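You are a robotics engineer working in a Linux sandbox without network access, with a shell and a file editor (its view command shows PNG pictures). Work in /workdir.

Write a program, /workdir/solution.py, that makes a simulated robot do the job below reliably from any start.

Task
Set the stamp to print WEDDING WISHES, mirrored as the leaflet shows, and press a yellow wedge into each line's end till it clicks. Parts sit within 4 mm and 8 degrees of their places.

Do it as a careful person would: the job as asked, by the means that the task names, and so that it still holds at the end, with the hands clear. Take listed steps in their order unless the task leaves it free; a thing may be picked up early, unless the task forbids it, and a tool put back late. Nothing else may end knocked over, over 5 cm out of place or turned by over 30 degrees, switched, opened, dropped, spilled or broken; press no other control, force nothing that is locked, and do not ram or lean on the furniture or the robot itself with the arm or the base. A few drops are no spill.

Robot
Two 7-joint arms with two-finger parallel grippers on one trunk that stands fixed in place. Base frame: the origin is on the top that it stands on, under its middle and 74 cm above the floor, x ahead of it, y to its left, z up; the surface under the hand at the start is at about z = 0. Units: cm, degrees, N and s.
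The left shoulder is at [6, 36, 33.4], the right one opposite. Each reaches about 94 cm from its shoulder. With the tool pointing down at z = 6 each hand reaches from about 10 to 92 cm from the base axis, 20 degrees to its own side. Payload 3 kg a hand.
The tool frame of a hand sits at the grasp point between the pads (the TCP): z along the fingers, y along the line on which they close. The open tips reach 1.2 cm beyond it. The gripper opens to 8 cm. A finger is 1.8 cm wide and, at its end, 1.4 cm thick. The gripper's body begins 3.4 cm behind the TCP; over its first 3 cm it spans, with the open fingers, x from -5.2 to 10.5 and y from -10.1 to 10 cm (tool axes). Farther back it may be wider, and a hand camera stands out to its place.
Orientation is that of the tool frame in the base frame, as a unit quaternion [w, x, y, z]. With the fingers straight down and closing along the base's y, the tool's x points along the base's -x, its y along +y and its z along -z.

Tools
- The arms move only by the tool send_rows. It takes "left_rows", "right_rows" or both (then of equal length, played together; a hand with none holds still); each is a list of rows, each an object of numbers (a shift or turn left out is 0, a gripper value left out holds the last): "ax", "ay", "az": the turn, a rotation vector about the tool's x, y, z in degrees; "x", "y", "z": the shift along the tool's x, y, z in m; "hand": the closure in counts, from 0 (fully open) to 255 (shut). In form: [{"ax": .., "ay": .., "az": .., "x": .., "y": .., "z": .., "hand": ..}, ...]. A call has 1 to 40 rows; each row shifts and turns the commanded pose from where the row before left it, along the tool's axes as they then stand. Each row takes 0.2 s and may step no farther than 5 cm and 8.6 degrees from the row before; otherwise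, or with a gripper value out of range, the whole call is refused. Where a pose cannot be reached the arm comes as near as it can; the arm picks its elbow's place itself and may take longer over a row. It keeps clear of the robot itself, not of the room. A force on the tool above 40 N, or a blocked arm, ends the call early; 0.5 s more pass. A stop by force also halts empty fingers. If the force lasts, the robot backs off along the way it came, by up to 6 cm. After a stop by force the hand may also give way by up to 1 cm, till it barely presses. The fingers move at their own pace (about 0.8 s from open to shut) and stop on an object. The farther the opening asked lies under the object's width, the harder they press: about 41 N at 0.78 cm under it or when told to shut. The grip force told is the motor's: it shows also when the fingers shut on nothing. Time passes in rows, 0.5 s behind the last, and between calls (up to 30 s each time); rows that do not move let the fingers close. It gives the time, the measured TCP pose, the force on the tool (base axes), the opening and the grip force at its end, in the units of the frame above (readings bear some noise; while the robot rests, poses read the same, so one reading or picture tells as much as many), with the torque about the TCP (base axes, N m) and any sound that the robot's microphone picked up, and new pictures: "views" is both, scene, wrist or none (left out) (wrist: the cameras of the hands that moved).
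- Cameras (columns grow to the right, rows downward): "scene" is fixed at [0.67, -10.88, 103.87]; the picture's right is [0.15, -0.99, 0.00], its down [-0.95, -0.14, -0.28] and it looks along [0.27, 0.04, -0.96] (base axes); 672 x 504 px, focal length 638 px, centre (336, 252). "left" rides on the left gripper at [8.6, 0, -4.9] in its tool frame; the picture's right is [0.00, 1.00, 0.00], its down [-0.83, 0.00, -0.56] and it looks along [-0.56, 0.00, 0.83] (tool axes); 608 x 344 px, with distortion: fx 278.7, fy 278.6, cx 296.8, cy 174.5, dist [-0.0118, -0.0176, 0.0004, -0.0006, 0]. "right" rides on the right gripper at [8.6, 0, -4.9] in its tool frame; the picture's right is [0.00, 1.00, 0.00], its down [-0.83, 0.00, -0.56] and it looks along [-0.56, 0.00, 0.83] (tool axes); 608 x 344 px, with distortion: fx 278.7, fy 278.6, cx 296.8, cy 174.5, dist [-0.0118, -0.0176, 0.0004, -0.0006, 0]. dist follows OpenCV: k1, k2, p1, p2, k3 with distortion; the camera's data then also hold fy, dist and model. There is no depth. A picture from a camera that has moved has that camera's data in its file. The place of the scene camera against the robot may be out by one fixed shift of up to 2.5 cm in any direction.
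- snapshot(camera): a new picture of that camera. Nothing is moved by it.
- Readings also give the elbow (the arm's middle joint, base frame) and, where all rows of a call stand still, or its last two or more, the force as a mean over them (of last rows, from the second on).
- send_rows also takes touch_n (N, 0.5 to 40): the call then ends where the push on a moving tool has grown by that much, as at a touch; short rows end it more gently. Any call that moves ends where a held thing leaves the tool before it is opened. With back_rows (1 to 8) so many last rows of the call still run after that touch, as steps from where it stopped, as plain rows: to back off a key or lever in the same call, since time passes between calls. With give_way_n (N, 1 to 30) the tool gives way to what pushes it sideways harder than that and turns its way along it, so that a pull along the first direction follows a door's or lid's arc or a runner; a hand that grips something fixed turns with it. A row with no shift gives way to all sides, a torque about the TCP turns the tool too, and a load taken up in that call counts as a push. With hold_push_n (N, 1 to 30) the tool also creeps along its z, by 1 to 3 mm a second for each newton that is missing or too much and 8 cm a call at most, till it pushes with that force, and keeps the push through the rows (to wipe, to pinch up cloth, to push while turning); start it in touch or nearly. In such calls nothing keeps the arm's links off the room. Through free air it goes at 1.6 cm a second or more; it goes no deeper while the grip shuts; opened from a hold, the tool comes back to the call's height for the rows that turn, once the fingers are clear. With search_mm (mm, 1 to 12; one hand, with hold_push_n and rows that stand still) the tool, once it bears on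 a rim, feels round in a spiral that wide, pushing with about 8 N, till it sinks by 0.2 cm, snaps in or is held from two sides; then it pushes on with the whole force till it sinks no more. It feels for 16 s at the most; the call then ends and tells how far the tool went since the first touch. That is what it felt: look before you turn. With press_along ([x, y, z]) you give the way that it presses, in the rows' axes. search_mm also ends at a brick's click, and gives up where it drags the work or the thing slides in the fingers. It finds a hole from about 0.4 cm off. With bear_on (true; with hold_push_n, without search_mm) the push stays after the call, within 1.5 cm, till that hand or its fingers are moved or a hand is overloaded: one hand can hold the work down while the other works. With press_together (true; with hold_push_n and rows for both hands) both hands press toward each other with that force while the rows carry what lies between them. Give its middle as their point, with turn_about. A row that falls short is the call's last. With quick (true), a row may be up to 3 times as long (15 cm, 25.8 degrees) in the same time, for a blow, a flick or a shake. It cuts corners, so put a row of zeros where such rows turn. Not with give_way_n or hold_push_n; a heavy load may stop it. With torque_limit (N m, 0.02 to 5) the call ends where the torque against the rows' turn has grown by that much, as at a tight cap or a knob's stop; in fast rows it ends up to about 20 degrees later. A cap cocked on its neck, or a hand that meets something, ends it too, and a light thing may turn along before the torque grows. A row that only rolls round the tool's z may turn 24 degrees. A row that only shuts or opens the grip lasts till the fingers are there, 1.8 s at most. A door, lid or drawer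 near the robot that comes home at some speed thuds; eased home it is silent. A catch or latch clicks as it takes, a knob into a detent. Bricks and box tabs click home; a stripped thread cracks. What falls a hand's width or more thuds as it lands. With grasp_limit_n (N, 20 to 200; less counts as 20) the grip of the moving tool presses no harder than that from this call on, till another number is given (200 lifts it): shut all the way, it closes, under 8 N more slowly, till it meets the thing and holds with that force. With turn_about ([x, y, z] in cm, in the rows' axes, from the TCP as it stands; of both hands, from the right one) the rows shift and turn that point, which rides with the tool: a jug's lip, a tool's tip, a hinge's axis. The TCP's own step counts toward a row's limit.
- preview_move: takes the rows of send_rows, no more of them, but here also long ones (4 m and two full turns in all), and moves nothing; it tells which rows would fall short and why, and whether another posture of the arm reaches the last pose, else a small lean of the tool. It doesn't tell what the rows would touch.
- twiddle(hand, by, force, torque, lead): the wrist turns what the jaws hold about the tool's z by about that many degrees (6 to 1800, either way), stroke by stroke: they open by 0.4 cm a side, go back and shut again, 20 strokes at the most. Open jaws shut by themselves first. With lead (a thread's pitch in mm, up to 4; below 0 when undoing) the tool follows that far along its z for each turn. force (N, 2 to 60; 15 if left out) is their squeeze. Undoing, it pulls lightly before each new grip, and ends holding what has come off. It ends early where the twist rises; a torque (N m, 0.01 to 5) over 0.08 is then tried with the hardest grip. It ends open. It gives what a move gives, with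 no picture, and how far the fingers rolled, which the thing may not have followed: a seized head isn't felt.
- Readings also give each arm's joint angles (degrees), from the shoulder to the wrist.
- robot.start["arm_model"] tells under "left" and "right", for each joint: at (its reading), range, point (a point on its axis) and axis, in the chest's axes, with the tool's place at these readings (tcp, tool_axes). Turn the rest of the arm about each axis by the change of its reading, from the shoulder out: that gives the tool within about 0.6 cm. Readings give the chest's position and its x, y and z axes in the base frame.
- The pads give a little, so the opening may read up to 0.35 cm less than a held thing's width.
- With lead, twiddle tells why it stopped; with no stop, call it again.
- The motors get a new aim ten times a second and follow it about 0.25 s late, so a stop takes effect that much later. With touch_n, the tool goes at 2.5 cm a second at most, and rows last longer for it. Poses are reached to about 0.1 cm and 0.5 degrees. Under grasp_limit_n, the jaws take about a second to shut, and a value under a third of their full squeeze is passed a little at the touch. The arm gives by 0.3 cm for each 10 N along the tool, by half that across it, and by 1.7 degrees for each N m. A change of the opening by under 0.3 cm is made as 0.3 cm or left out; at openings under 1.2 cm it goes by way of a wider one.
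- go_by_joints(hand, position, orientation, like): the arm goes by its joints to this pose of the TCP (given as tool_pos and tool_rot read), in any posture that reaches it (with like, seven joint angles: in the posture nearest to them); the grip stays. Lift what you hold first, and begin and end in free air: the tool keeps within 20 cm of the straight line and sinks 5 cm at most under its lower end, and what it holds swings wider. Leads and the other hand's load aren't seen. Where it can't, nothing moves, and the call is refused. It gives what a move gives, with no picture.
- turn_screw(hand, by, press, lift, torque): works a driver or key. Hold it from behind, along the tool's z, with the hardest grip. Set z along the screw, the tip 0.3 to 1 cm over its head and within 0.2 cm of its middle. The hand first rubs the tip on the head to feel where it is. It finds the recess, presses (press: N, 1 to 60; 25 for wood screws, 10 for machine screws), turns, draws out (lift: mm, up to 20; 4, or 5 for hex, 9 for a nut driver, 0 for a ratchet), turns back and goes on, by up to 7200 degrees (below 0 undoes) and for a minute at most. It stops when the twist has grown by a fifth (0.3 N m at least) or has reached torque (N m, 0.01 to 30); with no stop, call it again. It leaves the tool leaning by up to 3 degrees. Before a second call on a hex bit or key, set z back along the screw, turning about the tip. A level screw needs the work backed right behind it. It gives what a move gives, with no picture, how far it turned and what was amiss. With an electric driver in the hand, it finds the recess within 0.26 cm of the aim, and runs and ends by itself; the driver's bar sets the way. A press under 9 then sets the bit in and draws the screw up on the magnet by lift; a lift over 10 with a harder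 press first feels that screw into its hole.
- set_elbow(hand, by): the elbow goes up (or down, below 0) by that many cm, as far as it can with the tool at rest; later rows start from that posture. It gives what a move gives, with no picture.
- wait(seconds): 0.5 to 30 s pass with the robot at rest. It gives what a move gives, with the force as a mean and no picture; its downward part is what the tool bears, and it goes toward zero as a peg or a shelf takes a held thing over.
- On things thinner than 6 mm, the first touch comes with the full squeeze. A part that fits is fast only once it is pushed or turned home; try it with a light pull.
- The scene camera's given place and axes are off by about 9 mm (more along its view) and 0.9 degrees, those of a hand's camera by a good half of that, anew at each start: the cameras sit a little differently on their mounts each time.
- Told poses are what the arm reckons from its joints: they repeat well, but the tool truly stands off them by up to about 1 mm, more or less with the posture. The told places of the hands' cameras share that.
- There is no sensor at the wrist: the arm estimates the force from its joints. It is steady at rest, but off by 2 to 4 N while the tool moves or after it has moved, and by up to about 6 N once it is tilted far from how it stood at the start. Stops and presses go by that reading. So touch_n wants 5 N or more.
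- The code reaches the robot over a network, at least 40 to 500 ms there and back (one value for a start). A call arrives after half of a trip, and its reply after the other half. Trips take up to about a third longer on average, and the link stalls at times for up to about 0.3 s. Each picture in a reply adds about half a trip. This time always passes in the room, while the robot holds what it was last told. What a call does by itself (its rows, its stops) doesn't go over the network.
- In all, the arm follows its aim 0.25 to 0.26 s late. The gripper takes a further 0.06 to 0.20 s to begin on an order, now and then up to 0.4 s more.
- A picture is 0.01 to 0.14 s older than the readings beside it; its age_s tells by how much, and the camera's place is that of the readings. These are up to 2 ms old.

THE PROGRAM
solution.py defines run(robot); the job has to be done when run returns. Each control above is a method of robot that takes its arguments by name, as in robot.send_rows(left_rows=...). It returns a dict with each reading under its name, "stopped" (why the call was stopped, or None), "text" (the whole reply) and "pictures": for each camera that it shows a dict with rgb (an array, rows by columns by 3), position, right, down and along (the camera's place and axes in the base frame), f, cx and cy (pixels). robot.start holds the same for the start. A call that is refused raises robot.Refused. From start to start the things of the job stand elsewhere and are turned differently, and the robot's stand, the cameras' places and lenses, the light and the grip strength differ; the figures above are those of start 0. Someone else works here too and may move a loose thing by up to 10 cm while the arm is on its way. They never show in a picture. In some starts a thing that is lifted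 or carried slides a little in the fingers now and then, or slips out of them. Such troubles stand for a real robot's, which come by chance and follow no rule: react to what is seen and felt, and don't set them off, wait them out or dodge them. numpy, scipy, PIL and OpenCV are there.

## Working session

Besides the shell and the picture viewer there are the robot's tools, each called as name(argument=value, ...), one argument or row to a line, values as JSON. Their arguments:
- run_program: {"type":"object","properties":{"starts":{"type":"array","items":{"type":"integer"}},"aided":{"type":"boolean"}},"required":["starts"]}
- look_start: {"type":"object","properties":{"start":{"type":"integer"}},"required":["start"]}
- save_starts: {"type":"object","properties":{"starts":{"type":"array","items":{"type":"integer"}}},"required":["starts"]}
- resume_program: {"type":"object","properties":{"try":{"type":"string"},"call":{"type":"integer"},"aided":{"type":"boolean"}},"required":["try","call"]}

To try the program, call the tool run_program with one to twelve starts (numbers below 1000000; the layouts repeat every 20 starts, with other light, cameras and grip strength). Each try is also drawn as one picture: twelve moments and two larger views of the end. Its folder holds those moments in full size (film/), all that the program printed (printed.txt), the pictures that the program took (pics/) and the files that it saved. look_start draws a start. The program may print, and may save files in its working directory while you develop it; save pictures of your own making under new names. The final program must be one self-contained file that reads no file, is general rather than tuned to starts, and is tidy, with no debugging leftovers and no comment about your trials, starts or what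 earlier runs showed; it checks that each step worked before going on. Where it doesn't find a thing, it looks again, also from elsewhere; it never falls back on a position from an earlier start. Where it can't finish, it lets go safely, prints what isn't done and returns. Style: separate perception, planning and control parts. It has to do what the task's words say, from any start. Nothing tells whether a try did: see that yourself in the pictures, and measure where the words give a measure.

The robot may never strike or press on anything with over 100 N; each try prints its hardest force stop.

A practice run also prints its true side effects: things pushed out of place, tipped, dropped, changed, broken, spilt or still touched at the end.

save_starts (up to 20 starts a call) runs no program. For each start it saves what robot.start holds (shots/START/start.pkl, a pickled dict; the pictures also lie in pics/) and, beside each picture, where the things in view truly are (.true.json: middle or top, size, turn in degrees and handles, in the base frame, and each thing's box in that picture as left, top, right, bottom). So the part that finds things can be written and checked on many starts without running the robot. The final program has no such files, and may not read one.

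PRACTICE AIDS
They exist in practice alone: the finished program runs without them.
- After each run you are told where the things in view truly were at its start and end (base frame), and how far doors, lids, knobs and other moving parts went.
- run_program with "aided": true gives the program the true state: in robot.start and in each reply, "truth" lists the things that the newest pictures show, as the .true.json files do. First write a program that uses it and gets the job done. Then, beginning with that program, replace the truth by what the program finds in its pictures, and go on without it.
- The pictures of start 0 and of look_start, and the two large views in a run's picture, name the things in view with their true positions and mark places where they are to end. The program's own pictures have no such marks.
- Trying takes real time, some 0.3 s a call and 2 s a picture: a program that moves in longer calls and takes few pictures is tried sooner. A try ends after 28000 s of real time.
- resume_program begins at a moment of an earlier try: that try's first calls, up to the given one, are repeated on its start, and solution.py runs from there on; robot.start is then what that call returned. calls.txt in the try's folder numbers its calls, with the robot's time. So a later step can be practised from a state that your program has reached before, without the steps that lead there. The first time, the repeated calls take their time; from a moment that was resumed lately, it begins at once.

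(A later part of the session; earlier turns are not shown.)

```bash
cd /workdir && cat src/80_job.py; cat dev/debug_tail.py dev/build.sh
```

```text
SURVEY_PLACES = ((41, 43), (27, 43), (27, 20), (40, 20))  # for the left hand; mirrored for the right
CALIBRATION_VIEWS = ((0, 0, 24), (70, 30, 19), (0, 34, 15), (-70, 30, 19), (-140, 25, 19))  # yaw, slant, distance
HOVER = 0.3  # a part is lined up with the groove this far above its rim
GROOVE_DEPTH = HOLDER_SIZE[2] - GROOVE_FLOOR
RETRY_OFFSETS = ((0, 0), (0, 0.07), (0, -0.07), (0.08, 0), (0.08, 0.14), (0.08, -0.14), (-0.12, 0),
                 (-0.12, 0.08), (-0.12, -0.08), (0.18, 0.04), (0.18, -0.04))  # along the line, and aside
RELEASE_OPENING = 2.7
PRESS_LIMIT = 28
MOVES_PER_SLOT = 16


class Unfinished(Exception):
    """The job can't go on."""


class Job:
    def __init__(self, robot):
        self.scene = Scene()
        left, right = Arm("left"), Arm("right")
        self.hands = {arm: Hand(robot, arm) for arm in (right, left)}
        self.spaces = {arm: Space(self.scene, arm, other, other.park) for arm, other in ((right, left), (left, right))}
        self.planner = Planner(self.scene, list(self.spaces.values()))
        self.hand = self.hands[left]  # the one that is at work; the other is parked
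        self.failed = []  # the stances at which moves were begun that didn't work

    # ---- Getting about ----

    @property
    def space(self):
        return self.spaces[self.hand.arm]

    def leave_start(self):
        """Draws both hands out from between the leaflet and the shelf, and parks one of them."""
        for hand in self.hands.values():
            x, y, z, yaw, pitch = hand.stance
            if x > 39:
                hand.travel([(back, y, min(z, 28), yaw, pitch) for back in (max(x - 4, 39), 39)])
        for self.hand, first in itertools.permutations(self.hands.values()):
            route = Space(self.scene, first.arm, self.hand.arm, self.hand.stance).route(first.stance, first.arm.park)
            if route:
                return first.travel(route, opening=0)
        raise Unfinished("the arms are in each other's way")

    def go(self, stance, opening=None):
        route = self.space.route(self.hand.stance, stance)
        if route is None:
            raise Trouble(f"the {self.hand.name} hand has no free way")
        self.hand.travel(route, opening)

    def use(self, arm):
        """Puts this arm to work, after parking the other."""
        if arm is not self.hand.arm:
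            self.go(self.hand.arm.park)
            self.hand = self.hands[arm]

    def look(self, target, yaw, slant, distance, leeway=60):
        """A list with a view of the target, taken about as asked; empty where none can be had."""
        stance = self.space.vantage(np.array(target, float), yaw, slant, distance, leeway)
        route = None if stance is None else self.space.route(self.hand.stance, stance)
        if route is None or not self.hand.can_travel(route):
            return []
        self.hand.travel(route, opening=0 if self.hand.held is None else None)
        return [self.hand.view()]

    # ---- Learning the scene ----

    def explore(self):
        """Finds the leaflet and the holder, calibrates both cameras on it, and finds the parts."""
        surveys = {self.hand.arm: [], self.space.other: []}
        for slant, distance in ((0, 30), (15, 25), (30, 34)):
            for arm, survey in surveys.items():
                self.use(arm)
                survey += [view for x, y in SURVEY_PLACES for view in self.look((x, y * arm.side, 0), 0, slant, distance)]
            views = sum(surveys.values(), [])
            leaflet = find_leaflet(views)
            self.scene.leaflet = leaflet or self.scene.leaflet
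            self.scene.holder = find_holder(views, self.scene.leaflet)
            if leaflet and self.scene.holder is not None:
                break
        if self.scene.holder is None:
            raise Unfinished("the holder can't be found")
        for arm in reversed(surveys):
            self.use(arm)
            self.calibrate(surveys[arm])
        self.scene.map_table(views)
        self.scene.loose = merge_sightings([part for view in views for part in upright_parts(view, self.scene)])

    def calibrate(self, survey):
        arm = self.hand.arm
        for turn in (0, 25, -25):
            top = transform(self.scene.holder, HOLDER_SIZE * UP)
            views = [view for yaw, slant, distance in CALIBRATION_VIEWS
                     for view in self.look(top, arm.azimuth(top) + yaw * arm.side + turn, slant, distance)]
            if len(views) >= 3:
                holder, shares = calibrate(views + views_of(survey, self.scene.holder), self.scene.holder)
                if sum(share > 0.6 for share in shares[:len(views)]) >= 3:
                    self.scene.holder = holder
                    return
            self.hand.lens.correction, survey = np.eye(4), []
            self.find_holder_again(0.5)
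        raise Unfinished(f"the {arm.name} camera can't be calibrated")

    def track_holder(self, view):
        """Measures the holder anew in a close view. Gives whether it is about where it was."""
        holder, share = fit_holder([view], self.scene.holder, self.scene.seated.values(), 0.03, 0.3, (8, 5, 3, 2.5))
        if share < 0.65 or gap(holder, self.scene.holder) > 0.7:
            return False
        self.scene.holder = flat_pose(holder[:3, 3] * [1, 1, 0], yaw_of(holder))
        return True

    def find_holder_again(self, slack=0.1):
        """Looks for the holder from above, round where it was."""
        views, place = [], self.scene.holder[:3, 3]
        for shift in ((3, 0, 0), (-6, 0, 0), (10, 0, 0), (0, 12, 0), (0, -12, 0)):
            views += self.look(place + shift, 0, 0, 28)
            holder = find_holder(views, self.scene.leaflet, self.scene.seated.values(), slack) if views else None
            if holder is not None:
                self.scene.holder = holder
                return
        raise Unfinished("the holder can't be found")

    def notice(self, view):
        """Adds the upright parts that a view shows, where they aren't known yet."""
        for part in upright_parts(view, self.scene):
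            if not any(known.kind == part.kind and gap(known.pose, part.pose) < 1 for known in self.scene.loose):
                self.scene.add(part)

    def search(self):
        """Looks for the missing parts: round the hand first, then all over the table."""
        here = self.hand.stance[:3] * [1, 1, 0]
        places = [(self.hand.arm, here + shift) for shift in ((3, 0, 0), (-6, 0, 0), (10, 0, 0))]
        for arm in (self.hand.arm, self.space.other):
            places += [(arm, np.array((x, y * arm.side, 0.0))) for x, y in ((38, 5), (24, 5), (24, 25), (38, 25), (40, 45), (27, 45))]
        for arm, place in places:
            self.use(arm)
            for view in self.look(place, arm.azimuth(place), 0, 24):
                self.notice(view)
            if not self.scene.missing():
                return
        raise Unfinished("missing parts")

    # ---- Moving one part ----

    def choose(self, slot):
        """The best move for this slot that has a free way, those that failed before last."""
        options = []
        for move in itertools.islice(self.planner.moves(slot), 12):
            hand, space = self.hands[move.space.arm], move.space
            over_take, over_put = space.above(move.take), space.above(move.put)
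            there, on = space.route(hand.stance, over_take), space.route(over_take, over_put)
            if there and on:
                self.use(hand.arm)
                doubts = sum(effort(move.take, take) < 0.5 for take in self.failed)
                doubts += not hand.can_travel([*there, move.take, over_take, *on, move.put])
                options.append((doubts, move))
                if not doubts:
                    break
        if not options:
            raise Unfinished(f"neither hand can bring the {slot.kind} to its place")
        return min(options, key=lambda option: option[0])[1]

    def take(self, move):
        """Looks at the part from close by, grips it as planned and lifts it."""
        hand, space, part = self.hand, self.space, move.part
        grip, opening = held_at(move.take, part), width_of(move.held) + FINGER_PLAY
        self.go(space.above(move.take), opening)
        view = hand.view()
        found = locate_loose(view, part, self.scene)
        if found is None:
            self.scene.loose.remove(part)
        else:
            part.pose = found.pose
        self.notice(view)
        if part not in self.scene.loose:
            raise Trouble(f"the {part.kind} isn't where it was")
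        take = hand.arm.stance_of(part.pose @ inverse(grip.pose))
        if space.clearance(take, opening, [part])[0] < -0.15 or space.reach(take)[0] < -0.4:
            raise Trouble(f"the {part.kind} can't be taken as planned")
        hand.steer(tool_poses([*take[:2], take[2] + 2.6, *take[3:]]))
        if hand.sink(take[2]) > 0.35:
            raise Trouble(f"the fingers met something over the {part.kind}")
        hand.grip()
        if abs(hand.opening + 0.1 - width_of(grip)) > (0.25 if part.upright else 0.55):
            hand.release(opening)
            raise Trouble(f"the fingers didn't close on the {part.kind}")
        self.scene.loose.remove(part)
        off = (inverse(hand.tool) @ part.pose - grip.pose)[:3, 3] * [1, 0, 1]
        hand.held = move.held.carried_by(pose(off))
        hand.rise(space.above(take)[2])

    def set_down(self, put):
        """Lowers the held part onto the table at this stance, and lets it go. A part that
        topples from there counts as missing, till it has been seen again."""
        hand, over = self.hand, self.space.above(put)
        self.go(over)
        hand.steer(tool_poses([*put[:2], put[2] + 1.5, *put[3:]]))
        hand.sink(put[2] - 0.05)
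        part = hand.held.carried_by(hand.tool)
        if np.abs(part.pose[2, :3]).max() > np.cos(np.radians(6)):
            self.scene.add(Part(part.kind, settled(part.pose, part.size, self.scene.levels_at(put[:3])[0])))
        hand.release(max(width_of(hand.held), hand.opening) + FINGER_PLAY)
        hand.rise(over[2])

    def tool_for(self, slot, back=0.0, aside=0.0):
        """The tool's pose with the held part in its slot, or so far back along the line and aside."""
        return self.scene.holder @ slot.pose @ pose((-back, aside, 0)) @ inverse(self.hand.held.pose)

    def seat(self, slot):
        """Puts the held part into its slot, lets it go and checks that it sits there."""
        hand, clicks = self.hand, self.hand.clicks
        lead = self.planner.lead(slot)
        self.come_over(slot, lead)
        self.insert(slot, lead)
        if slot.kind == WEDGE:
            self.press(self.tool_for(slot)[2, 3])
        else:
            target = self.tool_for(slot, -self.planner.overrun(slot))
            hand.steer(shifted(target, UP * max(hand.tool[2, 3] + hand.push / 20 - target[2, 3], 0.15)), 0.25)
        hand.release(RELEASE_OPENING)
        hand.rise(self.space.above(hand.stance)[2])
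        view = hand.view()
        self.scene.seated[slot] = slot
        self.track_holder(view)
        del self.scene.seated[slot]
        seated = locate_seated(view, slot, self.scene.holder)
        if slot.kind == WEDGE:
            if seated and hand.clicks == clicks:
                self.press_with_tips(slot)
            seated = slot if hand.clicks > clicks else None
        if seated is None:
            raise Trouble(f"the {slot.kind} isn't home")
        self.scene.seated[slot] = seated

    def come_over(self, slot, lead):
        """Brings the held part over the groove, and measures there the holder and the part."""
        for _ in range(3):
            put = self.hand.arm.stance_of(self.tool_for(slot, lead))
            if self.space.reach(put)[0] < -1.0:
                raise Trouble(f"the place of the {slot.kind} is out of this hand's reach")
            self.go(self.space.above(put))
            view = self.hand.view()
            if self.track_holder(view):
                held = locate_held(view, self.hand.held)
                if held is None:
                    raise Trouble(f"the {slot.kind} has shifted in the fingers")
                self.hand.held = held
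                return
            self.find_holder_again()
        raise Trouble("the holder doesn't show well")

    def insert(self, slot, lead):
        """Lowers the held part into the groove, trying a little aside where it meets the rim.
        A block goes in behind its place; a wedge moves up to its place first."""
        hand, wedge = self.hand, slot.kind == WEDGE
        target, hover = self.tool_for(slot, lead), GROOVE_DEPTH + HOVER
        hand.steer(shifted(target, (BLOCK_SIZE[2] + 0.8) * UP))
        if hand.sink(target[2, 3] + hover) > 0.25:
            raise Trouble(f"the {slot.kind} met something over the groove")
        for forward, aside in RETRY_OFFSETS:
            for dither in (0, 0, 0.04, -0.04, 0.07):
                target = self.tool_for(slot, (0 if wedge else lead) - forward + dither, aside)
                hand.steer(shifted(target, hover * UP), 0.3)
                off = inverse(target) @ hand.tool
                if abs(off[1, 3]) < 0.035 and abs(yaw_of(off)) < 0.7 and abs(off[0, 3]) < (0.08 if wedge else 0.15):
                    break
            if hand.sink(target[2, 3] + 0.15) < 0.4:
                return
            hand.rise(target[2, 3] + hover)
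        raise Trouble(f"the {slot.kind} doesn't go into the groove")

    def press(self, height):
        """Pushes down in small steps from this height on, till it clicks, and eases off again."""
        hand, clicks = self.hand, self.hand.clicks
        for depth in np.arange(0.2, 1.9, 0.2):
            hand.glide(shifted(hand.aim, UP * (height - depth - hand.aim[2, 3])), 0.2)
            if hand.clicks > clicks or hand.push > PRESS_LIMIT:
                break
        hand.rise(hand.tool[2, 3])

    def press_with_tips(self, slot):
        """Presses the shut fingers' tips on a wedge that stands in its slot."""
        hand, top = self.hand, self.scene.holder @ slot.pose @ pose((-0.55, 0, WEDGE_SIZE[2] / 2))
        stance = np.array([*top[:2, 3], top[2, 3] + 1.2, hand.stance[3], 0])
        self.go(self.space.above(stance), opening=0)
        hand.steer(tool_poses(stance + [0, 0, 1.5, 0, 0]))
        if hand.sink(stance[2]) < 0.6:
            self.press(hand.tool[2, 3])
        hand.rise(self.space.above(stance)[2])

    # ---- The whole job ----

    def free_hand(self):
        """Raises the hand off the work, and sets down what it still holds."""
        hand, space = self.hand, self.space
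        hand.rise(space.above(np.zeros(5))[2] + (hand.held is not None))
        if hand.held is not None:
            put = self.planner.resting_stance(space, hand.held, hand.stance[4], hand.stance)
            if put is None:
                raise Unfinished(f"there is no place to set the {hand.held.kind} down")
            self.set_down(put)

    def fill(self, slot):
        """Moves parts till the right one sits in this slot."""
        for _ in range(MOVES_PER_SLOT):
            move = None
            try:
                self.free_hand()
                if self.scene.missing():
                    self.search()
                move = self.choose(slot)
                self.use(move.space.arm)
                self.take(move)
                if move.seats:
                    return self.seat(slot)
                self.set_down(move.put)
            except Trouble as trouble:
                print(f"Trying again: {trouble}")
                self.failed += [move.take] if move else []
        raise Unfinished(f"the {slot.kind} couldn't be seated")

    def withdraw(self):
        """Leaves both hands empty and parked."""
        for _ in range(3):
            try:
                self.free_hand()
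                return self.go(self.hand.arm.park)
            except (Trouble, Unfinished) as trouble:
                print(f"While withdrawing: {trouble}")

    def run(self):
        try:
            self.leave_start()
            self.explore()
            for slot in SLOTS:
                self.fill(slot)
        except (Trouble, Unfinished) as reason:
            print(f"Stopping: {reason}")
        self.withdraw()
        undone = [slot.kind for slot in SLOTS if slot not in self.scene.seated]
        print(f"Not seated: {', '.join(undone)}" if undone else "The stamp is set and locked.")


def run(robot):
    Job(robot).run()


# ---- DEV ONLY ----
import pickle, time, traceback, functools
_LOG = open("log.txt", "w"); _VIEWS = []; _ST = {}
def _log(*a): print(*a, file=_LOG, flush=True)
_print = print
def _f(x):
    if isinstance(x, Part): return f"{x.kind}{np.round(x.pose[:3,3],2).tolist()} turn{np.round(turn_of(x.pose),1).tolist()} s{x.score:.2f}"
    if isinstance(x, np.ndarray): return str(np.round(x[:3, 3], 2).tolist()) + f" yaw {yaw_of(x):.1f} lean {lean_of(x):.1f}" if x.shape == (4, 4) else str(np.round(x, 2).tolist())
    if isinstance(x, (float, np.floating)): return f"{x:.2f}"
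    if isinstance(x, (list, tuple)): return "(" + ", ".join(map(_f, x)) + ")"
    if isinstance(x, Hand): return x.name
    if isinstance(x, View): return f"view{getattr(x, 'n', '')}"
    if isinstance(x, Move): return f"{x.space.arm.name} {_f(x.part)} {_f(x.take)} > {_f(x.put)} seats={x.seats}"
    if isinstance(x, (Job, Scene)): return ""
    return str(x)
class _Robot:
    def __init__(s, r): s.r = r; s.start = r.start; s.Refused = r.Refused; s.n = 0
    def __getattr__(s, name):
        def call(**k):
            out = getattr(s.r, name)(**k); s.n += 1
            if out.get("truth"): _ST["truth"] = out["truth"]
            if name == "send_rows":
                h = "left" if "left_rows" in k else "right"; hand = [x for x in _ST["job"].hands.values() if x.name == h][0]
                w, x, y, z = out[h + "_tool_rot"]; st = hand.arm.stance_of(pose(out[h + "_tool_pos"], Rotation.from_quat([x, y, z, w]).as_rotvec(degrees=True)))
                de = np.linalg.norm(hand.arm.posture(st)[0] - out[h + "_elbow"])
                _log(f"      #{s.n} t{out['time']} {h[0]} {len(k[h+'_rows'])}r {_f(st)} o{out[h+'_opening']} F{out[h+'_wrist_force']} j{np.round(out[h+'_joint angles']).astype(int).tolist()} de{de:.0f}", out.get("heard") or "", out["stopped"] or "", "SHORT " + str([l for l in out["text"].split("\n") if "reach" in l]) if "reach" in out["text"] else "")
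            elif name == "go_by_joints": _log(f"      #{s.n} joints", np.round(out[k["hand"]+'_joint angles']).astype(int).tolist(), out["stopped"] or "")
            elif name != "preview_move" or "short" in out["text"]: _log(f"      #{s.n}", name, out["text"][:300])
            return out
        return call
def _trace(owner, name, enter=False):
    fn = owner[name] if isinstance(owner, dict) else owner.__dict__.get(name)
    if fn is None: return
    static = isinstance(fn, staticmethod); fn = fn.__func__ if static else fn
    @functools.wraps(fn)
    def wrapped(*a, **k):
        if enter: _log(">", name, *[_f(x) for x in a[:4]])
        t = time.process_time(); out = fn(*a, **k)
        if out is not None or not enter: _log("  =", name, _f(a[0]) if isinstance(a[0], (View, list)) else "", _f(out), f"[{time.process_time()-t:.1f}s]")
        return out
    if isinstance(owner, dict): owner[name] = wrapped
    else: setattr(owner, name, staticmethod(wrapped) if static else wrapped)
_view = Hand.view
def _v(self):
    v = _view(self); v.n = len(_VIEWS); job = _ST["job"]; sc = job.scene
    pic = dict(self.reply["pictures"][self.name]); pic["rgb"] = cv2.imencode(".png", pic["rgb"])[1]
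    pk = lambda p: None if p is None else (p.kind, p.pose.copy(), p.score)
    _VIEWS.append(dict(hand=self.name, pic=pic, told=self.told, opening=self.opening, held=pk(self.held), corr=self.lens.correction.copy(), floor=self.lens.floor,
        holder=sc.holder, leaflet=sc.leaflet.frame, loose=[pk(p) for p in sc.loose], seated={SLOTS.index(k): pk(p) for k, p in sc.seated.items()}, truth=self.reply.get("truth"), call=self.robot.n))
    _log(f"    view{v.n} {self.name} held", _f(self.held))
    return v
Hand.view = _v
for _n in ("take", "seat", "set_down", "insert", "press", "calibrate", "search", "find_holder_again", "inspect", "examine", "press_with_tips"): _trace(Job, _n, True)
for _n in ("choose", "track_holder"): _trace(Job, _n)
for _n in ("locate_loose", "locate_held", "locate_seated", "calibrate", "find_holder", "merge_sightings", "identify_stray", "stray_spots"):
    if _n in globals(): _trace(globals(), _n)
_init = Job.__init__
def _i(self, robot): _ST["job"] = self; _init(self, robot)
Job.__init__ = _i
_run = run
def print(*a, **k):
    if not str(a[0]).startswith("Trying again: the D isn"): _print(*a, **k)
    if "file" not in k: _print("!!", *a, file=_LOG, flush=True)
def run(robot):
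    t = time.time()
    try: _run(_Robot(robot))
    except Exception: print(traceback.format_exc()[-1500:])
    sc = _ST["job"].scene
    pickle.dump(dict(views=_VIEWS, truth=robot.start.get("truth"), levels=(sc.levels * 10).round().astype(np.uint8), heights=(sc.heights * 10).round().astype(np.uint8)), open("views.pkl", "wb"))
    print(f"seated {len(sc.seated)} views {len(_VIEWS)} real {time.time()-t:.0f}s")
#!/bin/bash
cd /workdir && cat src/[0-9]*.py > solution.py && { [ "$1" = final ] || cat dev/debug_tail.py >> solution.py; } && python3 -c "import ast;ast.parse(open('/workdir/solution.py').read())" && wc -l solution.py
```

```bash
cd /workdir && bash dev/build.sh && nproc && free -g | head -2 && cat dev/rv.py dev/off.py dev/resume.py dev/mkdrop.sh tmp/b2.py dev/t31.py dev/t32.py
```

```text
1858 solution.py
2
               total        used        free      shared  buff/cache   available
Mem:               3           0           3           0           0           3
from off import *
def load_views(run):
    d=pickle.load(open(glob.glob(f'/workdir/runs/{run}*/views.pkl')[0],'rb'));out=[];L={}
    for n,r in enumerate(d['views']):
        p=dict(r['pic']);p['rgb']=cv2.imdecode(p['rgb'],1)
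        import copy
        if r['hand'] not in L: L[r['hand']]=Lens(p)
        l=copy.copy(L[r['hand']]);l.correction=r['corr'];l.floor=r['floor']
        v=View(p,l,r['told'],r['opening']);v.raw=p['rgb'];v.r=r;v.n=n;v.hand=r['hand']
        v.heldpart=Part(*r['held']) if r['held'] else None
        if v.heldpart: v.held=corners(v.heldpart.pose,v.heldpart.size+.3)
        out.append(v)
    return out,d
def scene_of(v,d):
    sc=Scene();r=v.r;sc.holder=r['holder'];sc.leaflet=Leaflet(r['leaflet']);sc.loose=[Part(*p) for p in r['loose']]
    sc.seated={SLOTS[k]:Part(*p) for k,p in r['seated'].items()};sc.levels=d['levels']/10;sc.heights=d['heights']/10
    return sc
if __name__=='__main__':
    V,d=load_views(sys.argv[1]);cols=int(sys.argv[2]);sc=float(sys.argv[3])
    tile([V[int(k)].raw for k in sys.argv[4:]],'/workdir/tmp/g.png',cols,sc)
import sys,glob,pickle,time
import numpy as np,cv2
G={'__name__':'sol'}
import types
S=types.ModuleType('sol');sys.modules['sol']=S
for f in sorted(glob.glob('/workdir/src/[0-9]*.py')): exec(compile(open(f).read(),f,'exec'),S.__dict__)
if not hasattr(S,'BEVEL'): S.BEVEL=np.zeros(3)
globals().update({k:v for k,v in S.__dict__.items() if not k.startswith('__')})
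def toolpose(r,h):
    q=r[h+'_tool_rot'];return pose(r[h+'_tool_pos'],Rotation.from_quat([*q[1:],q[0]]).as_rotvec(degrees=True))
def load(run):
    d=pickle.load(open(f'/workdir/runs/{run}/log.pkl','rb'));lens={};out=[]
    for k,h,r in d['log']:
        p=r['pictures'][h]
        if h not in lens: lens[h]=Lens(p)
        v=View(p,lens[h],toolpose(r,h),r[h+'_opening']);v.kind=k;v.hand=h;v.raw=p['rgb'];out.append(v)
    return out,d['truth']
RUNS=['008_start4']+[f'009_start{s}' for s in (5,7,15,17,22,26,28,34,43)]
def tholder(T):
    H=[t for t in T if t['name']=='type holder'][0];return flat_pose([*H['centre'][:2],0],H['yaw'])
def tile(ims,f,cols,scale=1):
    ims=[np.clip(i,0,255).astype(np.uint8) for i in ims]
    ims=[np.dstack([i]*3) if i.ndim==2 else i for i in ims]
    while len(ims)%cols: ims.append(ims[0]*0)
    im=np.vstack([np.hstack(ims[i:i+cols]) for i in range(0,len(ims),cols)])
    if scale!=1: im=cv2.resize(im,None,fx=scale,fy=scale,interpolation=cv2.INTER_AREA if scale<1 else cv2.INTER_CUBIC)
    cv2.imwrite(f,im[...,::-1])
# resume.py RUN VIEW bodyfile : builds solution.py that restores the job's state at that view
import sys,pickle,glob,base64,zlib,subprocess,numpy as np
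d=pickle.load(open(glob.glob(f'/workdir/runs/{sys.argv[1]}/views.pkl')[0],'rb'));n=int(sys.argv[2]);V=d['views'];r=V[n]
last={v['hand']:v for v in V[:n+1]}
st=dict(r={k:r[k] for k in ('hand','held','holder','leaflet','loose','seated')},levels=d['levels'],heights=d['heights'],
  lens={h:({k:v['pic'][k] for k in ('f','fy','cx','cy','dist')},v['corr'],v['floor']) for h,v in last.items()})
subprocess.run(['bash','/workdir/dev/build.sh'],stdout=subprocess.DEVNULL)
open('/workdir/solution.py','a').write(f'''
import base64, zlib
_S = pickle.loads(zlib.decompress(base64.b64decode({base64.b64encode(zlib.compress(pickle.dumps(st)))!r})))
def _run(robot):
    robot.start = dict(robot.start); r = _S["r"]
    robot.start["pictures"] = {{h: dict(p, rgb=np.zeros((344, 608, 3), np.uint8)) for h, (p, _, _) in _S["lens"].items()}}
    job = Job(robot); sc = job.scene
    for h in job.hands.values():
        _, h.lens.correction, h.lens.floor = _S["lens"][h.name]; h.aim = h.tool
        if h.name == r["hand"]: job.hand = h; h.held = Part(*r["held"]) if r["held"] else None
    sc.holder = r["holder"]; sc.leaflet = Leaflet(r["leaflet"]); sc.loose = [Part(*p) for p in r["loose"]]
    sc.seated = {{SLOTS[k]: Part(*p) for k, p in r["seated"].items()}}; sc.levels[:] = _S["levels"] / 10; sc.heights[:] = _S["heights"] / 10
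    body(job, robot)
'''+open(sys.argv[3]).read())
print('call',r['call'])
cd /workdir; bash dev/build.sh; cat tmp/b2.py >> solution.py; cat >> solution.py <<'EOT'
def _run(robot):
    global SEED,SEATED,KINDS,WHERE
    job=Job(robot); job.leave_start(); job.explore()
    SEED=int(abs(job.scene.holder[0,3])*1000); SEATED=2; KINDS="wNHGSwDI"; WHERE="tthtthtt" if SEED%2 else "httthtth"
    body(job,robot)
EOT
def body(job, robot):
    """dev: drop parts in assorted ways, then photograph them"""
    rng=np.random.default_rng(SEED); sc=job.scene
    for slot in SLOTS[len(sc.seated):SEATED]: job.fill(slot)
    done=[]
    kinds=list(KINDS)
    for k,kind in enumerate(kinds):
        try:
            cands=[m for p in sc.loose if p.kind==(WEDGE if kind=="w" else kind) and p not in done for m in itertools.islice(job.planner.shifts(p),1)]
            move=cands[0]; job.use(move.space.arm); job.take(move); hand=job.hand
            where=WHERE[k]
            for _ in range(200):
                if where=="h": p=transform(sc.holder,(rng.uniform(-7,2),rng.uniform(-3,3),0))
                else: p=np.array([rng.uniform(24,42),rng.uniform(-35,35),0])
                if where!="h" and (sc.from_holder(p)<3 or any(np.linalg.norm(q.pose[:2,3]-p[:2])<5 for q in sc.loose) or any(np.linalg.norm(q-p[:2])<6 for q in _ST.get("drops",[]))): continue
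                st=hand.arm.unwound([*p[:2],rng.uniform(7.5,9),rng.uniform(0,360),np.clip(move.take[4]+rng.choice([-25,45,55,60]),-25,60)])
                if job.space.freedom(st)[0]>1 and job.space.route(hand.stance,st): break
            job.go(st); hand.release(5); _ST.setdefault("drops",[]).append(p[:2])
        except Exception as e: print(kind,repr(e)); job.free_hand()
    seen={}
    def note(v):
        for t in job.hand.reply.get("truth") or []:
            if t.get("tilt",0)>8 or ("letter" in t["name"] or "wedge" in t["name"]) and sc.from_holder(np.array(t["centre"]))<0 and not any(np.linalg.norm(q.pose[:3,3]-t["centre"])<.6 for q in sc.seated_parts()): seen[tuple(t["centre"])]=t
    for arm,y in ((job.hand.arm,0),):
        for x,y in itertools.product((26,39),(-32,-12,8,28)):
            job.use([a for a in job.hands if a.side*(y+2)>0][0]); p=np.array([x,y,0.])
            for v in job.look(p,job.hand.arm.azimuth(p),0,24): note(v); _VIEWS[-1]["tag"]="search"
    for c,t in list(seen.items()):
        c=np.array(c); job.use([a for a in job.hands if a.side*(c[1]+2)>0][0]); az=job.hand.arm.azimuth(c)
        for yaw,slant,dist in ((0,0,17),(0,42,14),(90,42,14),(-90,42,14),(180,42,14)):
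            for v in job.look(c,az+yaw,slant,dist,30): _VIEWS[-1]["tag"]=("examine",tuple(c))
    print(len(seen),"strays")
from rv import *
def overlay(run,c,R=14,s=14):
    V,d=load_views(run);sc=scene_of(V[-1],d)
    # last lens corrections
    last={v.hand:v for v in V}
    sv=[]
    for v in V:
        if v.r['holder'] is None: v.lens=last[v.hand].lens; sv.append(v)
    plan=Plan((c[0]-R,c[1]-R),(c[0]+R,c[1]+R),1.0,s)
    sv.sort(key=lambda v:np.linalg.norm(v.eye[:2]-c)-100*plan.draw(v,v.rgb)[1].mean())
    im=plan.draw(sv[0],v.raw.astype(np.float32)*0+sv[0].raw)[0].copy()
    h=sc.look_up(sc.heights,plan.points)
    for lv,col in ((1.1,(255,255,255)),(3,(0,255,255))):
        cs,_=cv2.findContours((h>lv).astype(np.uint8),cv2.RETR_LIST,cv2.CHAIN_APPROX_NONE);cv2.drawContours(im,cs,-1,col,1)
    return np.ascontiguousarray(im.transpose(1,0,2)[::-1,::-1])
if __name__=='__main__':
    tile([overlay('012_start4',(36.7,33.5)),overlay('012_start5',(28,44.4)),overlay('012_start19',(27.6,53))],'/workdir/tmp/g.png',3)
from rv import *
def planner(sc):
    l,r=Arm('left'),Arm('right');sp=[Space(sc,a,o,o.park) for a,o in ((r,l),(l,r))];return Planner(sc,sp)
if __name__=='__main__':
  for run,k in (('012_start4','S'),('012_start5','I'),('012_start19','S')):
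    V,d=load_views(run);sc=scene_of(V[-1],d);P=planner(sc)
    part=[p for p in sc.loose if p.kind==k][0];print(run,part.pose[:3,3],yaw_of(part.pose),[(p.kind) for p in sc.loose])
    level=corners(part.pose,part.size)[:,2].min();yaw=yaw_of(part.pose)
    for sp in P.spaces:
        st=sp.arm.unwound([(*part.pose[:2,3],level+h,yaw+q,p) for h in (1.95,2.5) for p in PITCHES for q in (0,90,180,270)])
        e=sp.reach(st)
        for s,x in zip(st,e):
            if x>-1 and s[4] in (0,15,30): print('  ',sp.arm.name,s[2:].round(1),round(x,1),sp.clearance(s,width_of(held_at(s,part))+FINGER_PLAY,[part]).round(2))
  V,d=load_views('012_start19');v=V[44]
  tile([v.raw[130:344,170:430],V[45].raw[130:344,170:430]],'/workdir/tmp/g.png',2,2.3)
```

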